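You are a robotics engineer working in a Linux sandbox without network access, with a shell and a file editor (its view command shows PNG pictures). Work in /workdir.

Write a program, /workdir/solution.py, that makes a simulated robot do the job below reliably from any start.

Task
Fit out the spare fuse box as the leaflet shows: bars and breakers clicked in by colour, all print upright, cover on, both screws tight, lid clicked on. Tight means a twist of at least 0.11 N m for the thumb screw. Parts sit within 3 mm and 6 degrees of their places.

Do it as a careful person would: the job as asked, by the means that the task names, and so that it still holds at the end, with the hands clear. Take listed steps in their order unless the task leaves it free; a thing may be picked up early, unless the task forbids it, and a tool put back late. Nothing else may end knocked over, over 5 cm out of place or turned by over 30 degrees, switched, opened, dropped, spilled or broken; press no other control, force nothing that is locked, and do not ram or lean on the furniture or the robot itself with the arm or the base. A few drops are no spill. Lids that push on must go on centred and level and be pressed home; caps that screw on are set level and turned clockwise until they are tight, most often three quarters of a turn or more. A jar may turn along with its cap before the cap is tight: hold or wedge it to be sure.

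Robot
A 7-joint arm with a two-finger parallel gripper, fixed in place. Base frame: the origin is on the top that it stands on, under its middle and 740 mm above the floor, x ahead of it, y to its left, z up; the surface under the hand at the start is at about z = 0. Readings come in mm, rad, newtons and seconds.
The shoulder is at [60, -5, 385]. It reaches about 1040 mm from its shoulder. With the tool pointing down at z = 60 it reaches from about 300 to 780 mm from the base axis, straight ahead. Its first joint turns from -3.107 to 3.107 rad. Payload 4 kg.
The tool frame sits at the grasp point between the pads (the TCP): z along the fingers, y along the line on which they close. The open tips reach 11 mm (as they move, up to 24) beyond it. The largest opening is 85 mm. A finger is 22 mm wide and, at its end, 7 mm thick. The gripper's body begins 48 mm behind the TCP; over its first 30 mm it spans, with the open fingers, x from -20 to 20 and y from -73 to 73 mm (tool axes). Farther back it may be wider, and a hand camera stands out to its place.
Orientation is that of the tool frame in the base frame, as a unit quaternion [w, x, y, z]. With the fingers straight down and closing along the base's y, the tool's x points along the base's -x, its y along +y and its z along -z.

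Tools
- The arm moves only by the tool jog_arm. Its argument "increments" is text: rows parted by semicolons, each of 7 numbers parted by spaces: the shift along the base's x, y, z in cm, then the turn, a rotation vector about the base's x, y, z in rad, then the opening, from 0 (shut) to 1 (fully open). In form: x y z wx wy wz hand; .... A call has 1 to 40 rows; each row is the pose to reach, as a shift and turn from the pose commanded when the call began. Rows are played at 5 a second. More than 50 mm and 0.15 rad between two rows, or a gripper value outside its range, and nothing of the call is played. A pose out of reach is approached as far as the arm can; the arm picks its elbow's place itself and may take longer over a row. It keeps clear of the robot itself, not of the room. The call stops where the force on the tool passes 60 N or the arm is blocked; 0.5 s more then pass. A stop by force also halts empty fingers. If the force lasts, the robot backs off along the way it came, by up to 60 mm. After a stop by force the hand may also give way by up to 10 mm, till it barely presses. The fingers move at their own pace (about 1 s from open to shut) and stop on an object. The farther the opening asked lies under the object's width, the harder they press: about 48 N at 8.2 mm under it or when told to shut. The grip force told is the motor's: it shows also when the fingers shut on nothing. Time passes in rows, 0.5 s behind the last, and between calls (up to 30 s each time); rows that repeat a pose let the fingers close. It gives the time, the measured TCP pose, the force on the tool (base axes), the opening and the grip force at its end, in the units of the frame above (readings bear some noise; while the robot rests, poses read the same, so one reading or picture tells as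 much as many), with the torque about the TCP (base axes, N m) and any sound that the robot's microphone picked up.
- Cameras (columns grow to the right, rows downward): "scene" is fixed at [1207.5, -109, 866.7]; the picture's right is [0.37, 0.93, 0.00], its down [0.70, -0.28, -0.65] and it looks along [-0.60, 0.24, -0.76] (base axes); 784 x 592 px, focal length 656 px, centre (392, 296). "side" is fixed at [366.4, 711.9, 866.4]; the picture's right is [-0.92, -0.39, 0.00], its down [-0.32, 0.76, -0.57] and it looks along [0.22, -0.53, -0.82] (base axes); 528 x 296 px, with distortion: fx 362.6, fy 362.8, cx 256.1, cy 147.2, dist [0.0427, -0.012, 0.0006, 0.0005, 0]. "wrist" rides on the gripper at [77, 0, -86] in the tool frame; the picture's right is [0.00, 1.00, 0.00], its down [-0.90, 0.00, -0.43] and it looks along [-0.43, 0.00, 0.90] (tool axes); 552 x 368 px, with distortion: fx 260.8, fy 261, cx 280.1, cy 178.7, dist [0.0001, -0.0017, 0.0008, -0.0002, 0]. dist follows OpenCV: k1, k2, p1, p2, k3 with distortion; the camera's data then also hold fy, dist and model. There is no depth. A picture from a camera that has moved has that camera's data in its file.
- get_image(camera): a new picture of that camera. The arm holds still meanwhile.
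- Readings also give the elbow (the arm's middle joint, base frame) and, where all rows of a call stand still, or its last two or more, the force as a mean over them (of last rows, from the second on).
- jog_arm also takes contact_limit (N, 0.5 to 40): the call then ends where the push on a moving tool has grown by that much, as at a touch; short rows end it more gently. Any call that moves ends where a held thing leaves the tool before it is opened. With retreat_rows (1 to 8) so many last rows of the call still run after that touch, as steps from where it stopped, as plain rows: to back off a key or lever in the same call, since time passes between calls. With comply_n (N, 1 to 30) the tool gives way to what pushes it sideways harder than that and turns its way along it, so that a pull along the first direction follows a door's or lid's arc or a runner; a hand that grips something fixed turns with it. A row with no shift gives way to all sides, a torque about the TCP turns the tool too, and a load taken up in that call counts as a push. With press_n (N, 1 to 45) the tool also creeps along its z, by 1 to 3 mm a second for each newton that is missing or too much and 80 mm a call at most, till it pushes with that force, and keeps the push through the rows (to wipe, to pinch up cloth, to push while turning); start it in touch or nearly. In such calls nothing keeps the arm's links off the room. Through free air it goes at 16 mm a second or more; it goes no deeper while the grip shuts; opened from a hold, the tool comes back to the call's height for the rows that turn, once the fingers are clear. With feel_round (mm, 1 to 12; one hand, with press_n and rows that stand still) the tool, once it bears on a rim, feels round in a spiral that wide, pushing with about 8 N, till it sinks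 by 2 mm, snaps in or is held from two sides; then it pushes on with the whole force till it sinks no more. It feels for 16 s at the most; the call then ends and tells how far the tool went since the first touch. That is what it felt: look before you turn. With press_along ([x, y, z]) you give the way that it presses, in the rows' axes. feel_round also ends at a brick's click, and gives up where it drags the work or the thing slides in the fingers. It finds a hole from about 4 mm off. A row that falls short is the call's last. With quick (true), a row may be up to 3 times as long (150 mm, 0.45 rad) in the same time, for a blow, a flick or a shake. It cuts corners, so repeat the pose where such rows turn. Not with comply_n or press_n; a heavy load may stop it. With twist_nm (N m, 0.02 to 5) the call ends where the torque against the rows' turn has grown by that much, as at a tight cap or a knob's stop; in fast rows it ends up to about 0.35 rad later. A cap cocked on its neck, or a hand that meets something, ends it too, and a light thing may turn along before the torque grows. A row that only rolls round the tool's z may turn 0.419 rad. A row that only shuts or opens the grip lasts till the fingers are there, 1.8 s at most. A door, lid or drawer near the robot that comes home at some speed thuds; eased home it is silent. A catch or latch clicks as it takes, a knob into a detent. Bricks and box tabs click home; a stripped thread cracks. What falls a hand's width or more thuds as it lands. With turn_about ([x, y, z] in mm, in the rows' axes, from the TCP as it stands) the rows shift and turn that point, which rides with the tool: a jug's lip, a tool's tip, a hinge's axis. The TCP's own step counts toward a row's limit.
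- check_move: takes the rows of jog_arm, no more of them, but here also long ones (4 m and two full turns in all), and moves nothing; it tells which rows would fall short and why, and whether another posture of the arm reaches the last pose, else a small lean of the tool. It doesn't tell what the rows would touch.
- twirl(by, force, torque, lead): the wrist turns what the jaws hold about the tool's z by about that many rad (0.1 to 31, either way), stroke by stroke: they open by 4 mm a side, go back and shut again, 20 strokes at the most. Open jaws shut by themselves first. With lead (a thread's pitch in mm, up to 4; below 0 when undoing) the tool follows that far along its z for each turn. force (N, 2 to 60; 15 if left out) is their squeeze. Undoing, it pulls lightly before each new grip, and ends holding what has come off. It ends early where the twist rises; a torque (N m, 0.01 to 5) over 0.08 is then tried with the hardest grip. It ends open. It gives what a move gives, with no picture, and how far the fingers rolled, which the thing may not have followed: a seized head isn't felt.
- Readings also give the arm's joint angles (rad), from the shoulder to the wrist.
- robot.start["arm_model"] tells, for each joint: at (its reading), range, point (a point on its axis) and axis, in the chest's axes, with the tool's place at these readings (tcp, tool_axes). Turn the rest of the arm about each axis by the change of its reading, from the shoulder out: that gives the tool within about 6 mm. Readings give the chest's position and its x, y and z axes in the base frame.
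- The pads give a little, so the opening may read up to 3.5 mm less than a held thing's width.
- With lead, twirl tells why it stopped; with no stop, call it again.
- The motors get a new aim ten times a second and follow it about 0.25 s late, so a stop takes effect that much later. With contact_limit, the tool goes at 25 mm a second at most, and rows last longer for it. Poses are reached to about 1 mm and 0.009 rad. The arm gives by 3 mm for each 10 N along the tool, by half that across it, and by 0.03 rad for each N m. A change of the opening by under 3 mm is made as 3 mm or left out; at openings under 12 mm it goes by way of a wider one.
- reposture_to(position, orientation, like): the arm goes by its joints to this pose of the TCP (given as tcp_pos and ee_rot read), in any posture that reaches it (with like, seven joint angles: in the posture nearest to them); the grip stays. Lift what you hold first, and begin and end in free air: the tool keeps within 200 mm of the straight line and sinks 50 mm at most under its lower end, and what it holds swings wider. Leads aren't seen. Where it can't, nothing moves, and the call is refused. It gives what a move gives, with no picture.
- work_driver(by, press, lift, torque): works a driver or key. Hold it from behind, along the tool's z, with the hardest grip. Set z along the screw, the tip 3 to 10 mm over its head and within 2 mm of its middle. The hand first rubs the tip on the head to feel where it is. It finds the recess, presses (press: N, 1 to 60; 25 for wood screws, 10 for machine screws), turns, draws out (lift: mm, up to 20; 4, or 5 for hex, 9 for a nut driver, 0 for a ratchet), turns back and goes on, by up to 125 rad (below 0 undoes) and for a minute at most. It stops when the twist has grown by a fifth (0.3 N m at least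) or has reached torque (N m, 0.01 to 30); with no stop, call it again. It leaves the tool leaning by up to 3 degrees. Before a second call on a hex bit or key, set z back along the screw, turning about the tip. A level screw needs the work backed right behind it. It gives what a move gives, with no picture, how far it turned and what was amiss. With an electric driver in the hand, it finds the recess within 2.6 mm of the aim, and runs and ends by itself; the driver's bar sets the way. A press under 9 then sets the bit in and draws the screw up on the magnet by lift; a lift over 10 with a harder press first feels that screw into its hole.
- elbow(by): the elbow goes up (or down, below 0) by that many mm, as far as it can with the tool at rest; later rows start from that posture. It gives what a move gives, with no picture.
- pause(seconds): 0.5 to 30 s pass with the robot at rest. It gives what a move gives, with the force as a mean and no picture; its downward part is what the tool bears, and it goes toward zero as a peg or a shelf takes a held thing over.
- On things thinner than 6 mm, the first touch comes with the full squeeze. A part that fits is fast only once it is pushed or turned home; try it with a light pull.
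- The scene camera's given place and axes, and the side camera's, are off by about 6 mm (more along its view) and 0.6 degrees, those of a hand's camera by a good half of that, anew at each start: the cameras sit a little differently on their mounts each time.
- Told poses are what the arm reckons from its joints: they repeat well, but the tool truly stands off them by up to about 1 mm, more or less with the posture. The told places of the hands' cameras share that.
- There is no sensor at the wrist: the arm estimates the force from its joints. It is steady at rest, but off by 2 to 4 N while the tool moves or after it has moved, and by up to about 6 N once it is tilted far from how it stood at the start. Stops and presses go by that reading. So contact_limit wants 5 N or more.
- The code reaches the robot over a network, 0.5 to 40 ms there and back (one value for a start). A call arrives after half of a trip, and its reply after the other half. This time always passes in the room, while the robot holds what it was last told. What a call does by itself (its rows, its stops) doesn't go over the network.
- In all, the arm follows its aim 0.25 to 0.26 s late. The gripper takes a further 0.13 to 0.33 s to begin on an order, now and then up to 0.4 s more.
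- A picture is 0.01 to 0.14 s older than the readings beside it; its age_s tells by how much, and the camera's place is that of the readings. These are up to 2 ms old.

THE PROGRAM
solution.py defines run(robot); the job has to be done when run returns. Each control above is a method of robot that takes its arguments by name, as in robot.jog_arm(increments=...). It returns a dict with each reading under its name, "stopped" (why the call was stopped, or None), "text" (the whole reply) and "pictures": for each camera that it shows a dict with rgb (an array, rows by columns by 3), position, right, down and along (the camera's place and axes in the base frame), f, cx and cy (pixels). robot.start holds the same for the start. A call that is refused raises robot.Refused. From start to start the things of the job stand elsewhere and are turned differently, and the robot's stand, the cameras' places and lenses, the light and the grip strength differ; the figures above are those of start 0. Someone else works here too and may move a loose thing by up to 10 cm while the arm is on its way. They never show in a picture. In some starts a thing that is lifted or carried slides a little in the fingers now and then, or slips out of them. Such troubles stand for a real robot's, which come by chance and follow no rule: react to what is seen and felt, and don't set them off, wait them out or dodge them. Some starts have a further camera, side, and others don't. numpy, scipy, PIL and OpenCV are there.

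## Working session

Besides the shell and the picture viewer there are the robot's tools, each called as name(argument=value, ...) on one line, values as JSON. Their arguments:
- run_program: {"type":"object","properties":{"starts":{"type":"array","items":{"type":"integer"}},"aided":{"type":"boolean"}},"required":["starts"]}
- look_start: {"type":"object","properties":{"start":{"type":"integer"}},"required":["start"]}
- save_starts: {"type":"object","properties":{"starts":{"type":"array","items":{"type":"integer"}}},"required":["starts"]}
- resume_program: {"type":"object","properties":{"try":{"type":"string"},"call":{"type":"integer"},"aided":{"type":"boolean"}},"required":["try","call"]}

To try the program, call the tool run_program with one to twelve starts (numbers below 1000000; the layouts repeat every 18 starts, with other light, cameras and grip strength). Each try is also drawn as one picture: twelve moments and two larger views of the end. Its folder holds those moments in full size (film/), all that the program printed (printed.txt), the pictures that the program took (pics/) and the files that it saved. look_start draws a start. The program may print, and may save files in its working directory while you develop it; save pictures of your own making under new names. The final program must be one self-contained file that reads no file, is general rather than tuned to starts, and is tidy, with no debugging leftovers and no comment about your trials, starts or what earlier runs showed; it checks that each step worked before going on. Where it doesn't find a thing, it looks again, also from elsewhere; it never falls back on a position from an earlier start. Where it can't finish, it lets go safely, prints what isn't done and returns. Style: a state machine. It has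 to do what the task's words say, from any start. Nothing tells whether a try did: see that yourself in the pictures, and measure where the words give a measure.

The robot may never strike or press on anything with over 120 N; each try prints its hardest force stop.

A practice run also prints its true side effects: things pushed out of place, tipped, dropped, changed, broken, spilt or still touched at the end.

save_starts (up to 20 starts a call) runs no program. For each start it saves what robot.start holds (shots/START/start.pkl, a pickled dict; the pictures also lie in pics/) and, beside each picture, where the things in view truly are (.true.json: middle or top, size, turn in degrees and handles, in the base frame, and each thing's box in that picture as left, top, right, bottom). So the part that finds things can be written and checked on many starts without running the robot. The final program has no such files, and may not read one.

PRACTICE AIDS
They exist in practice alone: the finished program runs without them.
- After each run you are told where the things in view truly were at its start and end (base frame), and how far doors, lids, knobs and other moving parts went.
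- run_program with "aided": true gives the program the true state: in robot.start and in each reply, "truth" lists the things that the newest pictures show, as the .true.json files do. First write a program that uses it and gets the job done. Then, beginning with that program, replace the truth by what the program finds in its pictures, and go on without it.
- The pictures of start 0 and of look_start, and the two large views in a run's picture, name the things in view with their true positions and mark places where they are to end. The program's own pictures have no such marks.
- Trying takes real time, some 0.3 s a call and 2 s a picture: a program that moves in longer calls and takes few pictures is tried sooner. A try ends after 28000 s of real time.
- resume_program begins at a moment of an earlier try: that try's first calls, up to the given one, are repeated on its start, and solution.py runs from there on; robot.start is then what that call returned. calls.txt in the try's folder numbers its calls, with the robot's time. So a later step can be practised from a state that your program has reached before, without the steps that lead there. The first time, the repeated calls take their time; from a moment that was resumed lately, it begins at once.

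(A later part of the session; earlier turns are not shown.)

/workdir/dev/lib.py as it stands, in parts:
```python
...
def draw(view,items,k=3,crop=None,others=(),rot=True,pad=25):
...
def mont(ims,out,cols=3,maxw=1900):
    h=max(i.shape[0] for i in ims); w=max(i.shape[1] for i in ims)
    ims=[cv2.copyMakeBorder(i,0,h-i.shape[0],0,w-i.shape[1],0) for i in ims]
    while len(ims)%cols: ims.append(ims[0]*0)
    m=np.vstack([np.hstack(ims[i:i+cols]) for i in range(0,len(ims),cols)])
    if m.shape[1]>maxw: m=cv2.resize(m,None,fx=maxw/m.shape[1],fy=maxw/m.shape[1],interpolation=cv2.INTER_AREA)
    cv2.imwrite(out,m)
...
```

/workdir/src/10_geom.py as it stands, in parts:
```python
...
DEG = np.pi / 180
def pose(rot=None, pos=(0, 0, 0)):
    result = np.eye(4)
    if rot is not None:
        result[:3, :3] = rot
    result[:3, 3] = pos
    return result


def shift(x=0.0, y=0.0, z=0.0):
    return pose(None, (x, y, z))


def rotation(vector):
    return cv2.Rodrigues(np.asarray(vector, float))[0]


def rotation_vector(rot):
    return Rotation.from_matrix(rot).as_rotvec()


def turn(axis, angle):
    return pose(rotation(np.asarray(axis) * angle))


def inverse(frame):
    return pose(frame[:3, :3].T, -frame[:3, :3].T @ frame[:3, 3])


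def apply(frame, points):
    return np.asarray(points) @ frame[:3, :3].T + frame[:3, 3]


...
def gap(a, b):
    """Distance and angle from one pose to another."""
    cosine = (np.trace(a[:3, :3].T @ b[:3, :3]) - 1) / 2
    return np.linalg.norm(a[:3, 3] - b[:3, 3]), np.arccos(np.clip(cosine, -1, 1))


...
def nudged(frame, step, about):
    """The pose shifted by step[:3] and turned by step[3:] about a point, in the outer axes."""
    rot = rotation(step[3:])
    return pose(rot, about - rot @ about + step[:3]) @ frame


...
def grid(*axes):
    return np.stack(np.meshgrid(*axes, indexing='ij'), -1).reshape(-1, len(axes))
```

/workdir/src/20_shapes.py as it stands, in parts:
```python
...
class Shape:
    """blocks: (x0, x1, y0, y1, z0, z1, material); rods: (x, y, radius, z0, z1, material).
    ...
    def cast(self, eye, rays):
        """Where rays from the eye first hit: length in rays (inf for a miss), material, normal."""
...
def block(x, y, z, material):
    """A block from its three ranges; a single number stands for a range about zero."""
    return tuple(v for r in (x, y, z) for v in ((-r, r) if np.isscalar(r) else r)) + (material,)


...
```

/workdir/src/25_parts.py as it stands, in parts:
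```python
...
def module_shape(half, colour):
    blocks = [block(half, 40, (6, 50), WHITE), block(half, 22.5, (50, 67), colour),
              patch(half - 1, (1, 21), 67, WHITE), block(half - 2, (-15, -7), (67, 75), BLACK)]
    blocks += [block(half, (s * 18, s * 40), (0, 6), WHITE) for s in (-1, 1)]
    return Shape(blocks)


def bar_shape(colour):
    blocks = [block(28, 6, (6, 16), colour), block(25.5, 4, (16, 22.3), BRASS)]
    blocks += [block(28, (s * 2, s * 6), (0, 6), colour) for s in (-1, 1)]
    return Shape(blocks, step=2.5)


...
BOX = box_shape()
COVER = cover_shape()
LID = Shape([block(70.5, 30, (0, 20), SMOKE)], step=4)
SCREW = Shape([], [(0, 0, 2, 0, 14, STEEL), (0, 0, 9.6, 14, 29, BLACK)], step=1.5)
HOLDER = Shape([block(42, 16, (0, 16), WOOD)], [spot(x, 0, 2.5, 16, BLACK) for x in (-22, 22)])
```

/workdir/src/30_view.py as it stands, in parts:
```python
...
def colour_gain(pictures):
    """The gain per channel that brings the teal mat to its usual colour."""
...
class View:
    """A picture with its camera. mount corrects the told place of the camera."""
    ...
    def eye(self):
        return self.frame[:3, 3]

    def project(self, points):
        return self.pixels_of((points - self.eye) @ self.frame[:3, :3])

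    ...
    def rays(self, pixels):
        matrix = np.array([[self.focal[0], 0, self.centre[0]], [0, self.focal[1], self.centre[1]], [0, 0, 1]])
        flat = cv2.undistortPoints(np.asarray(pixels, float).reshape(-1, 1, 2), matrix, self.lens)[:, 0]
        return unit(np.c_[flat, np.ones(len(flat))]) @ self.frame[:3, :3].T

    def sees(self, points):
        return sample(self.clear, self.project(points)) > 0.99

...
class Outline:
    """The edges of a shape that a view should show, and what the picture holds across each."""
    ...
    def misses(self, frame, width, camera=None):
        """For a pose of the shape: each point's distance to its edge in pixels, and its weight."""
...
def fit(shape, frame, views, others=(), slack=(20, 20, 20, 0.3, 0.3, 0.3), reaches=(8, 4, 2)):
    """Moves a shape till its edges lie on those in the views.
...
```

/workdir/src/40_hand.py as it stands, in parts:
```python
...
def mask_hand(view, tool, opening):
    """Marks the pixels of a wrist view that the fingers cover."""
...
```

View /workdir/v/a.png

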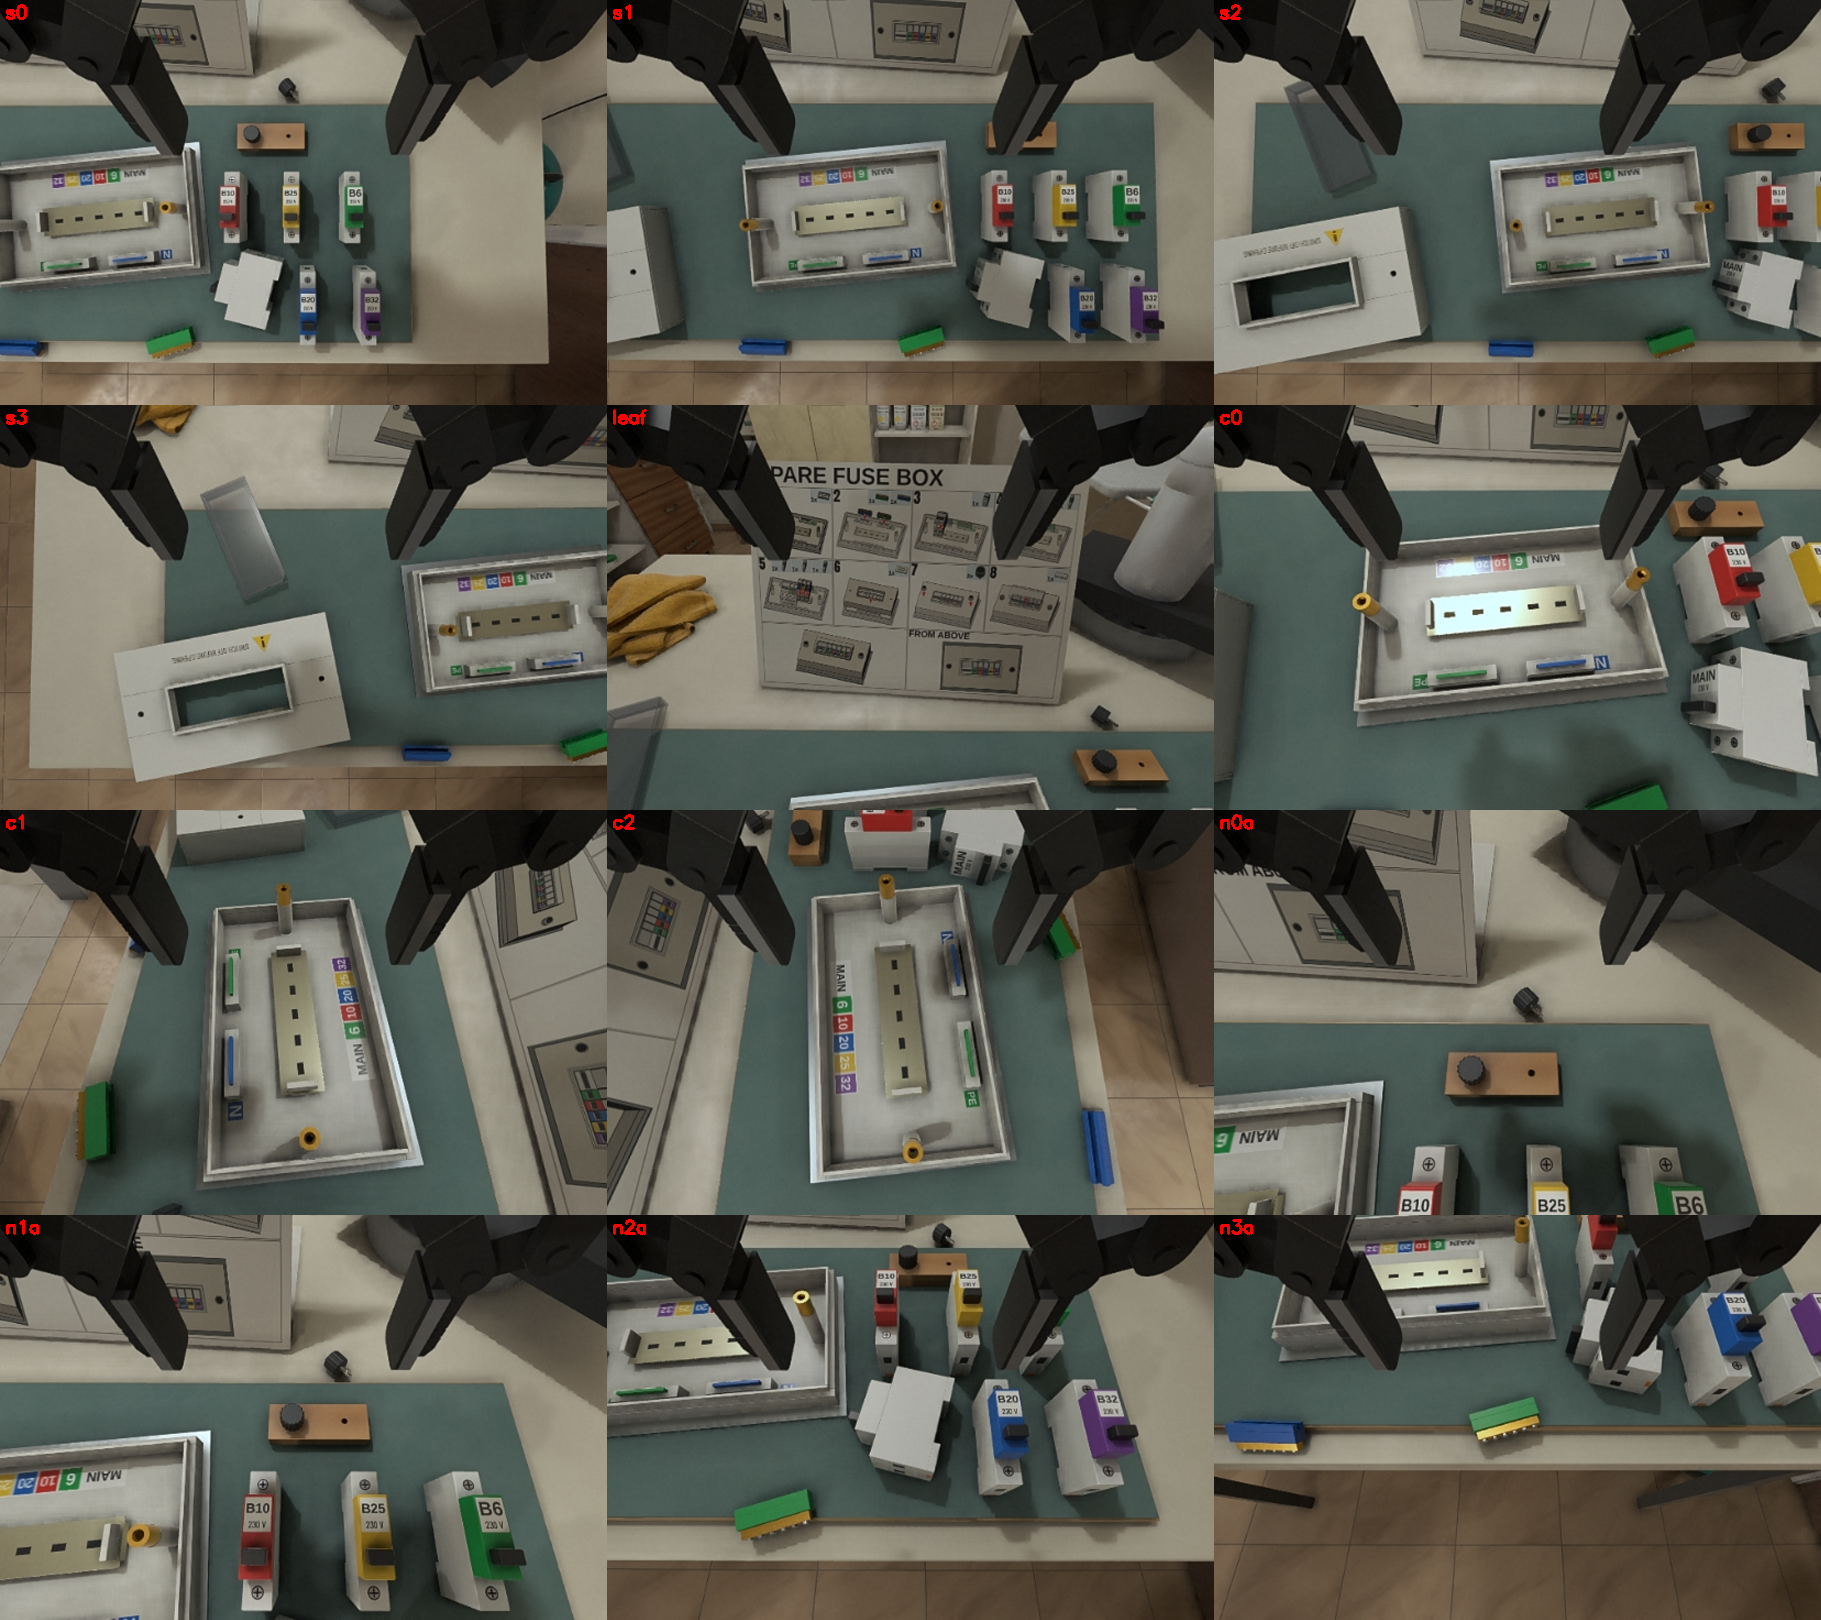

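```bash
cd /workdir && cat >> src/30_view.py <<'E'


def calibrate(shape, frame, views, mount, reaches=(10, 6, 4, 2, 2)):
    """Finds the hand camera's true mount together with the pose of a level thing seen from several sides."""
    stiffness = 1 / np.square([50, 50, 1.0, 0.002, 0.002, 1, 4, 4, 4, 0.01, 0.01, 0.01])
    start = frame
    for reach in reaches:
        for view in views:
            view.frame = view.told @ mount
        outlines = [Outline(shape, frame, view, (), reach + 1) for view in views]
        for width in np.array([0.7, 0.55, 0.45, 0.35, 0.35]) * reach:
            about = apply(frame, shape.middle)
            gone = np.r_[about - apply(start, shape.middle), rotation_vector(frame[:3, :3] @ start[:3, :3].T),
                         mount[:3, 3], rotation_vector(mount[:3, :3])]
            matrix, vector = np.diag(stiffness), -stiffness * gone
            for outline in outlines:
                camera = outline.view.told @ mount
                miss, weight = outline.misses(frame, width, camera)
                slopes = np.c_[outline.slopes(frame, about, camera),
                               -outline.slopes(frame, camera[:3, 3], camera) @ np.kron(np.eye(2), camera[:3, :3])]
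                weighted = slopes.T * (weight / (4 * width ** 2))
                matrix, vector = matrix + weighted @ slopes, vector + weighted @ miss
            step = 1.3 * np.linalg.solve(matrix, vector)
            frame, mount = nudged(frame, step[:6], about), mount @ pose(rotation(step[9:]), step[6:9])
    for view in views:
        view.frame = view.told @ mount
    return mount, frame
E
cat >> dev/lib.py <<'E'
NAMES={'spare fuse box':'box','fuse box cover':'cover','blue neutral bar':'bbar','green earth bar':'gbar','wide main switch module':'main','six amp breaker':'green','ten amp breaker':'red','twenty amp breaker':'blue','twenty-five amp breaker':'yellow','thirty-two amp breaker':'purple','thumb screw':'screw','smoked lid':'lid'}
RUNS=[0,1,3,4,7,9,10,14,16,17]
def load(n,run='006'):
    r=f'{run}_start{n}'; st=pickle.load(open(f'/workdir/runs/{r}/start.pk','rb'))
    D={f.split('/')[-1][:-4]:pickle.load(open(f,'rb')) for f in sorted(glob.glob(f'/workdir/runs/{r}/*.pkl'))}
    g=colour_gain([D[k]['pictures']['wrist'] for k in ('s0','s1','s2','s3')]); V={}
    for k,d in D.items():
        V[k]=View(d['pictures']['wrist'],g); mask_hand(V[k],d['tool'],d['opening']); V[k].tool=d['tool']
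    return st,V
at=lambda x,y,yaw,z=10:shift(x,y,z)@turn(Z,yaw*DEG)
E
cat > dev/c1.py <<'E'
exec(open('/workdir/dev/lib.py').read())
out={}
for n in RUNS:
    st,V=load(n); t=[t for t in st['truth'] if t['name']=='spare fuse box'][0]; T=at(*t['centre'][:2],t['yaw'])
    t0=time.time()
    for names in ('s1 s2 c0 c1 c2','s1 s2 c1 c2','s1 c0 c1'):
        m,f=calibrate(BOX,T,[V[k] for k in names.split()],np.eye(4))
        if n not in out: out[n]=m
        print(n,m[:3,3],rotation_vector(m[:3,:3])/DEG,'box',f[:3,3]-T[:3,3],round(gap(f,T)[1]/DEG,2),round(time.time()-t0,1))
    for v in V.values(): v.frame=v.told@out[n]
    print('   ',' | '.join(f"{k} {fit(BOX,f,[V[k]]).pose[:3,3]-T[:3,3]} {fit(BOX,f,[V[k]]).score:.2f}" for k in 's1 s2 c0 c1 c2'.split()))
pickle.dump(out,open('dev/mounts.pk','wb'))
E
python3 dev/c1.py
```

```text
0 [ 1.81 -2.6   4.68] [-0.31 -0.14  0.11] box [0.91 0.1  0.93] 0.15 0.6
0 [ 1.84 -2.12  4.88] [-0.22 -0.14  0.11] box [0.97 0.15 0.69] 0.15 1.1
0 [ 1.59 -2.48  4.03] [-0.33 -0.15  0.07] box [0.64 0.09 1.49] 0.11 1.5
    s1 [ 2.1  -0.41 -3.61] 0.59 | s2 [0.81 0.16 0.98] 0.65 | c0 [ 0.81 -0.13  0.85] 0.64 | c1 [0.88 0.22 0.69] 0.68 | c2 [1.08 0.06 0.96] 0.66
1 [ 0.31  0.97 -1.12] [0.07 0.22 0.03] box [-1.71 -1.32 -0.19] 0.45 0.6
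1 [ 0.5  -0.07 -1.37] [-0.11  0.19  0.04] box [-1.87 -1.3   0.19] 0.4 1.1
1 [-2.02  0.38 -1.35] [-0.27  0.65 -0.65] box [-1.36 -2.38  0.87] 1.15 1.4
    s1 [-0.46 -2.92 -5.54] 0.54 | s2 [-1.99 -1.1  -0.59] 0.58 | c0 [-0.35 -2.1   0.83] 0.70 | c1 [-1.69 -1.52 -0.01] 0.64 | c2 [-2.03 -1.17 -0.03] 0.63
3 [-2.42 -5.82  0.62] [-0.01  0.01  0.16] box [ 1.15 -2.05  0.23] 0.27 0.6
3 [-2.53 -6.14  0.68] [-0.07  0.03  0.16] box [ 1.13 -2.09  0.16] 0.27 1.1
3 [-1.83 -5.48  0.72] [ 0.09 -0.08  0.24] box [ 1.25 -1.91  0.09] 0.35 1.5
    s1 [ 3.9  -3.92 -9.65] 0.38 | s2 [ 0.02 -1.21 -2.75] 0.44 | c0 [ 1.04 -1.81  0.35] 0.54 | c1 [ 1.21 -2.1  -0.02] 0.54 | c2 [ 1.   -2.05  0.39] 0.49
4 [-5.58 -2.14 -0.33] [-0.05  0.16  0.35] box [0.23 0.23 0.9 ] 0.45 0.6
4 [-5.34 -2.05 -0.76] [-0.05  0.12  0.36] box [0.1  0.31 1.35] 0.48 1.1
4 [-6.4  -2.33 -0.34] [-0.16  0.32  0.09] box [ 0.34 -0.08  1.05] 0.18 1.5
    s1 [0.55 0.   0.03] 0.65 | s2 [0.01 0.45 0.48] 0.68 | c0 [ 0.63 -0.05  0.95] 0.68 | c1 [0.22 0.19 0.89] 0.71 | c2 [0.13 0.32 0.97] 0.68
7 [-3.    3.59 -4.01] [0.08 0.46 0.24] box [-0.25  0.69 -0.09] 0.17 0.6
7 [-3.11  3.61 -4.24] [0.08 0.49 0.25] box [-0.27  0.68 -0.04] 0.12 1.1
7 [-3.11  3.15 -4.6 ] [-0.05  0.52 -0.08] box [-0.13  0.79  0.66] 0.41 1.5
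    s1 [-0.46  1.07  0.49] 0.67 | s2 [-0.77  0.97 -1.49] 0.67 | c0 [-0.27  0.84  0.36] 0.74 | c1 [-0.1   0.6  -0.36] 0.68 | c2 [-0.28  0.62 -0.14] 0.66
9 [ 0.53 -0.24 -1.33] [-0.12 -0.04 -0.51] box [1.25 0.19 0.92] 0.2 0.6
9 [ 0.67 -0.5  -1.74] [-0.18 -0.07 -0.5 ] box [1.14 0.22 1.31] 0.18 1.1
9 [ 0.   -0.5  -0.82] [-0.17  0.1  -0.54] box [1.45 0.02 0.53] 0.27 1.5
    s1 [1.   0.5  1.25] 0.65 | s2 [1.48 0.04 1.05] 0.68 | c0 [1.45 0.17 1.08] 0.71 | c1 [1.24 0.05 0.9 ] 0.69 | c2 [1.07 0.32 1.  ] 0.70
10 [-1.41  1.11 -8.21] [-0.    0.22 -0.09] box [ 0.95 -0.17  0.53] 0.05 0.6
10 [-1.44  0.69 -8.24] [-0.07  0.23 -0.09] box [ 0.91 -0.19  0.62] 0.06 1.1
10 [-1.19  0.93 -7.48] [0.02 0.21 0.02] box [ 1.14 -0.18 -0.19] 0.09 1.5
    s1 [ 3.03 -1.94 -8.04] 0.61 | s2 [ 0.96 -0.08  0.79] 0.67 | c0 [ 0.96 -0.07  0.41] 0.71 | c1 [ 0.96 -0.28  0.62] 0.71 | c2 [ 0.8  -0.09  0.43] 0.70
14 [1.54 2.71 7.06] [ 0.07  0.38 -0.17] box [-0.03 -0.82  0.27] 0.33 0.6
14 [1.75 2.58 6.43] [ 0.03  0.34 -0.16] box [-0.21 -0.75  0.86] 0.36 1.1
14 [1.37 2.6  7.09] [-0.01  0.43 -0.36] box [ 0.13 -1.08  0.42] 0.14 1.5
    s1 [-0.04 -0.78  0.5 ] 0.62 | s2 [-0.21 -0.65  0.23] 0.65 | c0 [ 0.34 -0.88  0.5 ] 0.71 | c1 [-0.05 -0.95  0.13] 0.68 | c2 [-0.3  -0.66  0.11] 0.65
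16 [-0.52  1.05 -5.55] [-0.18  0.05 -0.24] box [0.46 0.64 0.53] 0.11 0.6
16 [-0.5   0.92 -5.72] [-0.2   0.04 -0.24] box [0.41 0.64 0.62] 0.08 1.1
16 [-0.37  1.   -4.83] [-0.14  0.03 -0.09] box [ 0.6   0.6  -0.08] 0.12 1.5
    s1 [ 2.41 -1.16 -8.48] 0.51 | s2 [-1.79  2.52 -8.29] 0.52 | c0 [0.51 0.7  0.69] 0.67 | c1 [0.46 0.56 0.5 ] 0.61 | c2 [0.29 0.73 0.07] 0.57
17 [ 1.13 -2.03  1.96] [0.07 0.08 0.09] box [0.62 0.33 0.13] 0.08 0.6
17 [ 1.19 -2.03  1.66] [0.06 0.07 0.1 ] box [0.55 0.35 0.36] 0.09 1.1
17 [ 1.34 -1.76  2.08] [0.11 0.04 0.12] box [0.69 0.21 0.09] 0.12 1.5
    s1 [0.78 0.19 0.77] 0.59 | s2 [0.61 0.38 0.49] 0.62 | c0 [0.75 0.36 0.29] 0.69 | c1 [ 0.58  0.23 -0.04] 0.64 | c2 [ 0.48  0.43 -0.11] 0.61
```

```bash
cd /workdir && cat > dev/c2.py <<'E'
exec(open('/workdir/dev/lib.py').read())
M=pickle.load(open('dev/mounts.pk','rb')); ims=[]
for n in (1,3,16):
    st,V=load(n); t=[t for t in st['truth'] if t['name']=='spare fuse box'][0]; T=at(*t['centre'][:2],t['yaw'])
    m,f=calibrate(BOX,T,[V[k] for k in 's1 s2 c0 c1 c2'.split()],np.eye(4))
    for k in ('s1','c0'):
        r=fit(BOX,f,[V[k]],reaches=(2,2)); print(n,k,r.pose[:3,3]-f[:3,3],r.score,V[k].picture['age_s'] if 'age_s' in V[k].picture else V[k].picture.keys())
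        ims.append(draw(V[k],[(BOX,f)],4 if k=='s1' else 2.8,'auto',pad=8))
mont(ims,'v/a.png',2)
E
python3 dev/c2.py
```

```text
1 s1 [-0.05  0.19  0.83] 0.5951113173555618 0.107
1 c0 [ 1.36 -0.79  1.03] 0.7020742759439513 0.135
3 s1 [-0.17  0.01  0.64] 0.429686239043278 0.035
3 c0 [-0.11  0.24  0.13] 0.5450545112095196 0.037
16 s1 [-0.07  0.08  0.91] 0.5524124163427899 0.053
16 c0 [0.04 0.04 0.16] 0.6740127801012313 0.053
```

View /workdir/v/a.png

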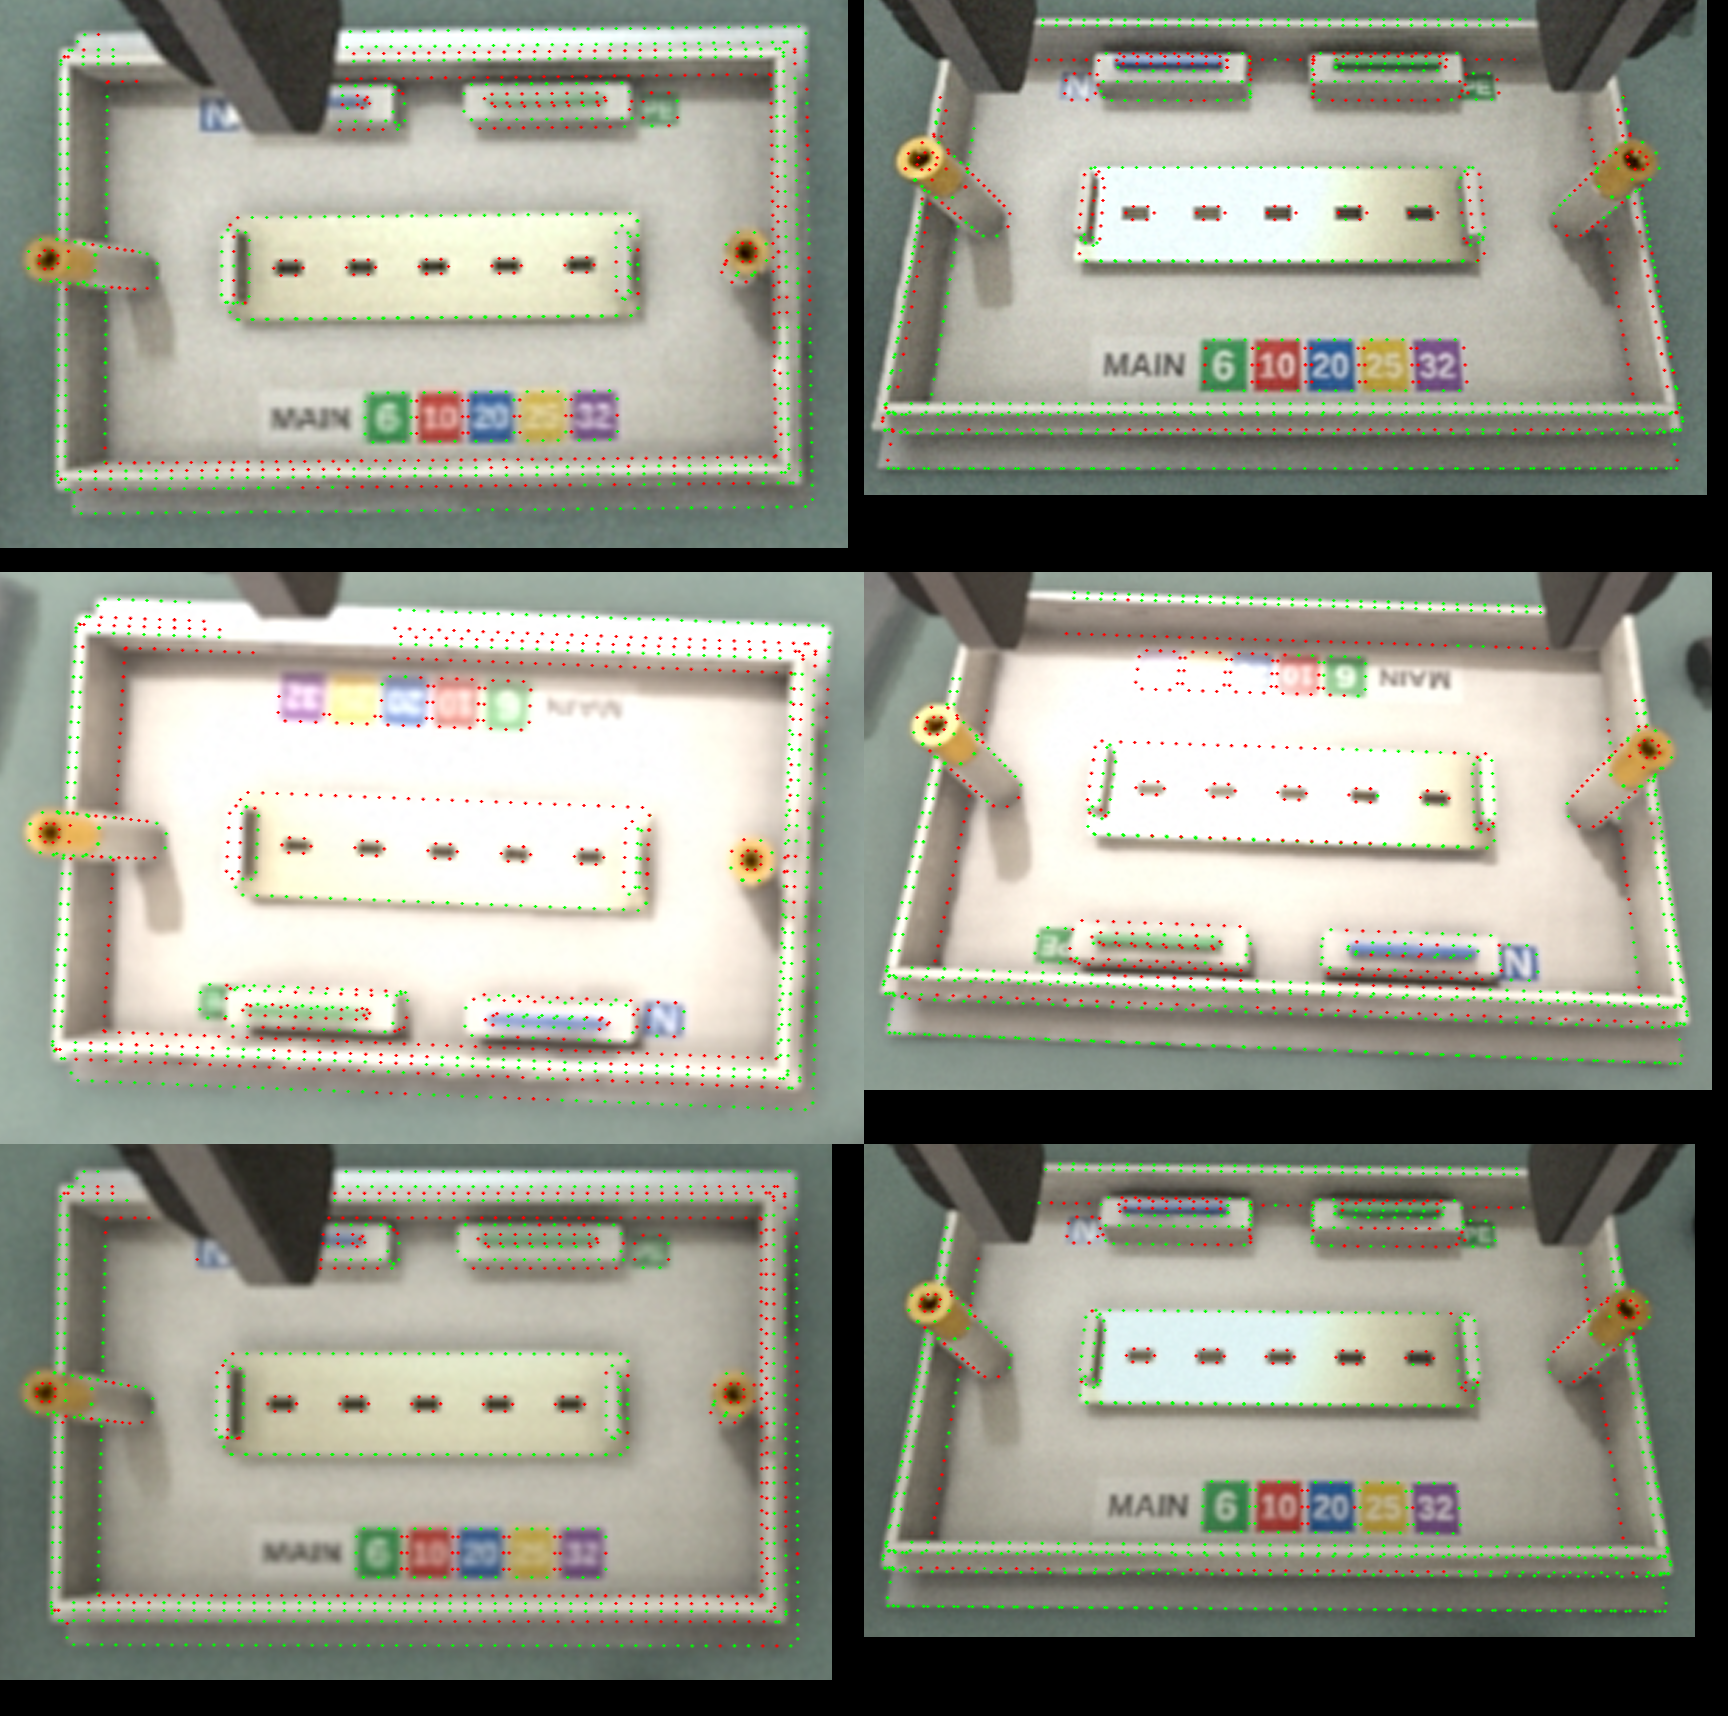

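```bash
cd /workdir && cat >> dev/lib.py <<'E'
SH=dict(box=BOX,cover=COVER,bbar=bar_shape(BLUE),gbar=bar_shape(GREEN),main=module_shape(17.75,WHITE),green=module_shape(8.75,GREEN),red=module_shape(8.75,RED),blue=module_shape(8.75,BLUE),yellow=module_shape(8.75,YELLOW),purple=module_shape(8.75,PURPLE),screw=SCREW,screw2=SCREW,lid=LID,holder=HOLDER)
def variants(t,shape):
    c=shift(*t['centre'])@turn(Z,t['yaw']*DEG); m=shift(*-shape.middle); a=t['tilt']*DEG
    if t['tilt']<3: return [c@m]
    if 'main' in t['name'] or 'breaker' in t['name']:
        return [c@turn(Z,k*np.pi/2)@turn(Y,s*a)@m for k in range(4) for s in (1,-1)]
    return [c@turn(X,s*a)@m for s in (1,-1)]
def named(truth):
    r={}
    for t in truth:
        if t['name'] in NAMES:
            k=NAMES[t['name']]; r[k+'2' if k in r else k]=t
    return r
def near_views(V,shape,T,n=4):
    p=apply(T,shape.corners); vs=[v for v in V.values() if v.sees(p).mean()>.6]
    return sorted(vs,key=lambda v:np.linalg.norm(v.eye-T[:3,3]))[:n]
E
cat > dev/c3.py <<'E'
exec(open('/workdir/dev/lib.py').read())
M=pickle.load(open('dev/mounts.pk','rb')); out={}
for n in RUNS:
    st,V=load(n); W={}; s=''
    for v in V.values(): v.frame=v.told@M[n]
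    tr=named(st['truth'])
    for k in SH:
        if k=='holder':
            c=np.array(tr['red']['centre']); seeds=[at(c[0]-92+dx,c[1]-35+dy,135) for dx in (-5,0,5) for dy in (-5,0,5)]; slack=(9,9,1,.01,.01,.1)
        elif k not in tr: print(n,'no',k); continue
        else: seeds=variants(tr[k],SH[k]); slack=(2,2,1.5,.01,.01,.02) if tr[k]['tilt']<1 else (2,2,1.5,.1,.1,.03)
        vs=near_views(V,SH[k],seeds[0],5); oth=[(SH[j],W[j]) for j in W]
        r=max((fit(SH[k],T,vs,oth,slack,(4,2,2)) for T in seeds),key=lambda r:r.score); W[k]=r.pose
        s+=f" {k} {r.score:.2f}"+(f"({np.linalg.norm(apply(r.pose,SH[k].middle)-tr[k]['centre']):.1f})" if k in tr else str(r.pose[:2,3]-c[:2]))
    print(n,s); out[n]=W
pickle.dump(out,open('dev/worlds.pk','wb'))
E
time python3 dev/c3.py
```

```text
0  box 0.65(1.6) cover 0.82(1.8) bbar 0.60(1.5) gbar 0.67(2.1) main 0.73(1.8) green 0.68(1.1) red 0.61(0.5) blue 0.70(0.7) yellow 0.63(1.3) purple 0.67(1.3) screw 0.55(1.2) screw2 0.38(1.0) lid 0.39(1.0) holder 0.49[-91.54 -35.68]
1  box 0.56(2.4) cover 0.76(2.1) bbar 0.53(1.7) gbar 0.54(2.3) main 0.19(2.4) green 0.63(1.9) red 0.62(2.2) blue 0.59(2.2) yellow 0.67(2.3) purple 0.55(2.6) screw 0.33(1.5) screw2 0.26(1.3) lid 0.30(2.6) holder 0.48[-93.69 -37.3 ]
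3  box 0.49(2.3) cover 0.72(2.5) bbar 0.54(3.2) gbar 0.43(2.9) main 0.16(2.0) green 0.57(2.3) red 0.55(2.0) blue 0.58(2.8) yellow 0.58(2.3) purple 0.58(2.5) screw 0.19(0.9) screw2 0.22(2.4) lid 0.32(2.5) holder 0.44[-90.62 -36.9 ]
4  box 0.68(1.6) cover 0.85(2.0) bbar 0.70(1.5) gbar 0.71(1.6) main 0.72(1.8) green 0.65(1.2) red 0.62(0.2) blue 0.69(0.7) yellow 0.61(0.9) purple 0.70(1.5) screw 0.47(1.2) screw2 0.32(3.9) lid 0.61(0.3) holder 0.51[-92.1  -35.09]
7  box 0.66(0.9) cover 0.83(1.1) bbar 0.55(1.2) gbar 0.78(1.2) main 0.20(1.9) green 0.59(1.6) red 0.59(1.9) blue 0.57(0.8) yellow 0.63(1.5) purple 0.55(0.7) screw 0.58(1.3) screw2 0.54(2.2) lid 0.51(1.4) holder 0.44[-93.21 -34.81]
9  box 0.68(2.0) cover 0.86(1.4) bbar 0.65(1.8) gbar 0.67(1.8) main 0.73(1.1) green 0.67(0.5) red 0.65(1.1) blue 0.69(0.6) yellow 0.61(0.7) purple 0.71(0.4) screw 0.28(1.8) screw2 0.29(0.7) lid 0.39(1.9) holder 0.52[-90.8  -35.49]
10  box 0.69(1.4) cover 0.82(1.7) bbar 0.66(1.9) gbar 0.78(1.8) main 0.65(2.2) green 0.62(1.0) red 0.61(1.3) blue 0.71(1.2) yellow 0.61(1.0) purple 0.69(0.9) screw 0.70(1.3) screw2 0.75(0.9) lid 0.35(1.5) holder 0.53[-90.6  -35.53]
14  box 0.65(1.1) cover 0.81(1.1) bbar 0.76(1.0) gbar 0.56(1.1) main 0.15(1.0) green 0.63(1.1) red 0.57(0.5) blue 0.67(1.4) yellow 0.59(1.0) purple 0.66(1.1) screw 0.30(0.7) screw2 0.57(1.4) lid 0.40(0.6) holder 0.53[-91.8  -35.55]
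16  box 0.55(1.2) cover 0.74(1.1) bbar 0.49(0.8) gbar 0.68(0.7) main 0.20(1.4) green 0.53(0.7) red 0.58(1.0) blue 0.62(1.5) yellow 0.52(0.7) purple 0.62(1.6) screw 0.26(2.3) screw2 0.30(1.7) lid 0.38(1.0) holder 0.47[-92.2  -34.68]
17  box 0.60(1.0) cover 0.78(0.7) bbar 0.63(1.5) gbar 0.74(0.9) main 0.67(0.7) green 0.61(0.6) red 0.61(1.2) blue 0.65(1.1) yellow 0.55(0.7) purple 0.63(0.9) screw 0.50(1.8) screw2 0.50(1.5) lid 0.35(1.6) holder 0.53[-91.72 -35.93]
real	0m16.859s
user	0m16.975s
sys	0m0.080s
```

```bash
cd /workdir && cat > dev/c4.py <<'E'
exec(open('/workdir/dev/lib.py').read())
M=pickle.load(open('dev/mounts.pk','rb')); WW=pickle.load(open('dev/worlds.pk','rb')); ims=[]
for n in RUNS:
    st,V=load(n); W=WW[n]
    for v in V.values(): v.frame=v.told@M[n]
    for k in sys.argv[1:]:
        v=near_views(V,SH[k],W[k],1)[0]; p=v.project(apply(W[k],SH[k].middle)); r=(SH[k].radius*1.15+6)*v.focal[0]/np.linalg.norm(v.eye-W[k][:3,3])
        im=draw(v,[(SH[k],W[k])],110/r,[max(0,p[0]-r),max(0,p[1]-r),p[0]+r,p[1]+r]); cv2.putText(im,f'{n}',(3,14),0,.5,(0,0,255),1); ims.append(im)
mont(ims,'v/a.png',8)
E
python3 dev/c4.py main screw screw2 lid
```

```text
(no output)
```

View /workdir/v/a.png

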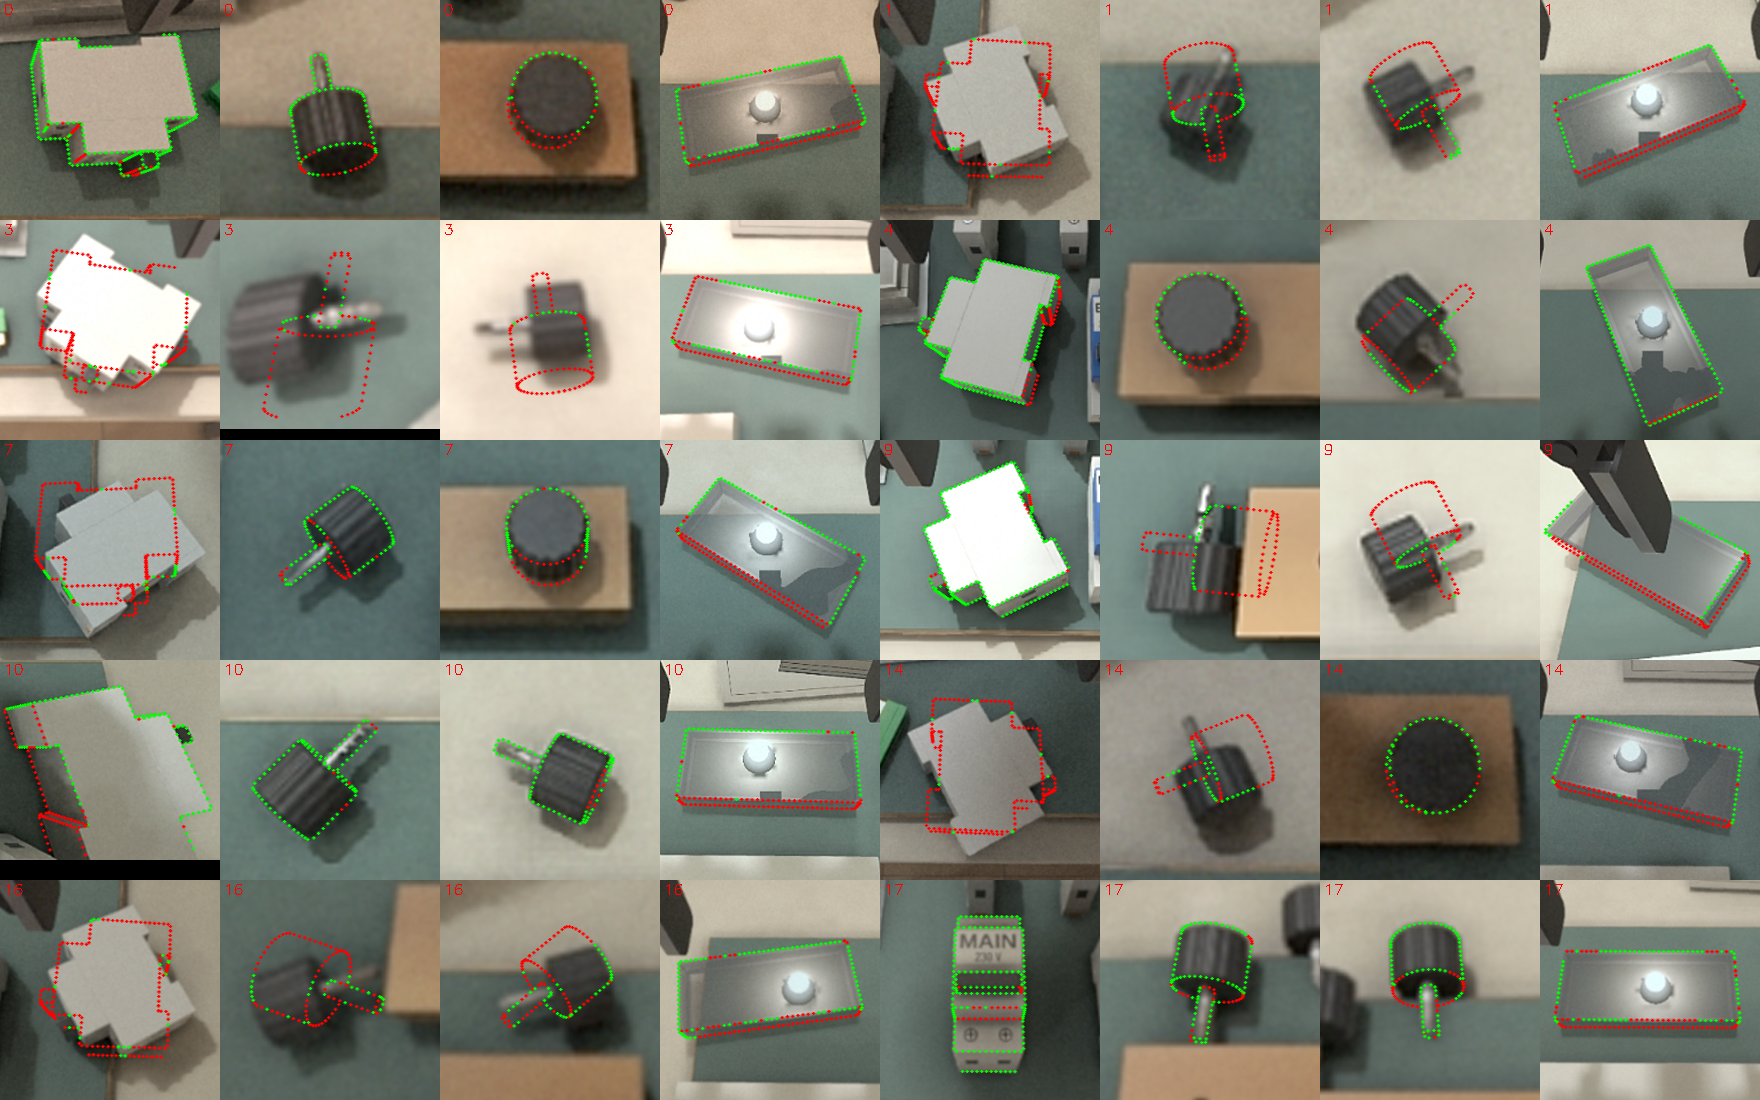

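```bash
cd /workdir && python3 -c "import matplotlib; print(matplotlib.__version__)"; python3 -c "import sklearn"; cat > dev/c5.py <<'E'
exec(open('/workdir/dev/lib.py').read())
M=pickle.load(open('dev/mounts.pk','rb')); WW=pickle.load(open('dev/worlds.pk','rb'))
S={}
rng=np.random.default_rng(0)
for n in RUNS:
    st,V=load(n); W=WW[n]; tr=named(st['truth'])
    for v in V.values(): v.frame=v.told@M[n]
    B=np.array(tr['red']['centre'])+[153.5,-129,0]
    W['mat']=at(B[0],B[1],135,0); SH['mat']=Shape([block(412,148,(0,10),MAT)],step=50)
    W['table']=at(B[0],B[1],135,0); SH['table']=Shape([block((-440,440),(165,185),(-5,0),TABLE),block((-440,440),(-185,-165),(-5,0),TABLE)],step=50)
    good={k:True for k in W}
    for k in ('main','screw','screw2'): good[k]=fit(SH[k],W[k],near_views(V,SH[k],W[k],4),reaches=(2,)).score>.45
    g=colour_gain([V[k].picture for k in ('s0','s1','s2','s3')]); print(n,g)
    for name,v in V.items():
        px=grid(np.arange(0,552,2.),np.arange(0,368,2.)); rays=v.rays(px); best=np.full(len(px),np.inf); mat=np.zeros(len(px),int); who=np.zeros(len(px),int); up=np.zeros(len(px))
        for i,(k,T) in enumerate(W.items()):
            c=apply(T,SH[k].middle)-v.eye; near=np.linalg.norm(np.cross(rays,c),axis=1)<SH[k].radius
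            if not near.any(): continue
            l,m,nn=SH[k].cast(apply(inverse(T),v.eye),rays[near]@T[:3,:3]); idx=np.flatnonzero(near); b=l<best[idx]
            best[idx[b]]=l[b]; mat[idx[b]]=m[b]*good[k]; who[idx[b]]=i; up[idx[b]]=(nn@T[2,:3])[b]
        lab=(mat+100*who).reshape(276,184).T.astype(np.float32); k3=np.ones((3,3),np.uint8)
        pure=(cv2.erode(lab,k3)==cv2.dilate(lab,k3))&(v.clear[::2,::2]>0)
        rgb=v.rgb[::2,::2]; mat=mat.reshape(276,184).T; who=who.reshape(276,184).T
        for m in range(1,14):
            for w in np.unique(who[pure&(mat==m)]):
                p=rgb[pure&(mat==m)&(who==w)]; p=p[rng.permutation(len(p))[:300]]
                S.setdefault((m,list(W)[w]),[]).append(np.c_[p,np.full(len(p),n)])
S={k:np.concatenate(v) for k,v in S.items()}; pickle.dump(S,open('dev/samples.pk','wb')); print({k:len(v) for k,v in S.items()})
E
time python3 dev/c5.py
```

```text
0 [1.06 1.18 1.31]
1 [0.93 0.93 0.92]
3 [0.58 0.62 0.62]
4 [1.07 1.06 1.05]
7 [1.06 0.99 0.94]
9 [0.69 0.69 0.68]
10 [0.87 0.87 0.87]
14 [1.1  1.1  1.06]
16 [1.   1.02 1.05]
17 [0.9  0.92 0.92]
{(1, 'box'): 57661, (1, 'cover'): 29984, (1, 'main'): 15560, (1, 'red'): 32551, (1, 'yellow'): 25463, (2, 'box'): 672, (2, 'cover'): 9, (2, 'red'): 2364, (2, 'screw'): 2391, (3, 'box'): 5063, (3, 'gbar'): 18530, (4, 'box'): 2592, (4, 'red'): 11232, (5, 'box'): 4214, (5, 'bbar'): 14555, (6, 'box'): 2750, (7, 'box'): 2781, (8, 'box'): 4282, (8, 'bbar'): 3243, (8, 'gbar'): 2459, (9, 'box'): 53892, (10, 'holder'): 30730, (11, 'lid'): 23038, (12, 'mat'): 60000, (13, 'table'): 60000, (2, 'main'): 1058, (1, 'green'): 19707, (2, 'green'): 1594, (2, 'yellow'): 1591, (3, 'green'): 8146, (6, 'yellow'): 7001, (1, 'blue'): 18378, (2, 'blue'): 1509, (5, 'blue'): 7479, (1, 'purple'): 14093, (7,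 'purple'): 5305, (2, 'purple'): 1050, (2, 'holder'): 8, (2, 'screw2'): 1699, (9, 'screw'): 1}Traceback (most recent call last):
  File "<string>", line 1, in <module>
    import matplotlib; print(matplotlib.__version__)
    ^^^^^^^^^^^^^^^^^
ModuleNotFoundError: No module named 'matplotlib'
Traceback (most recent call last):
  File "<string>", line 1, in <module>
    import sklearn
ModuleNotFoundError: No module named 'sklearn'

real	0m24.011s
user	0m23.776s
sys	0m0.432s
```

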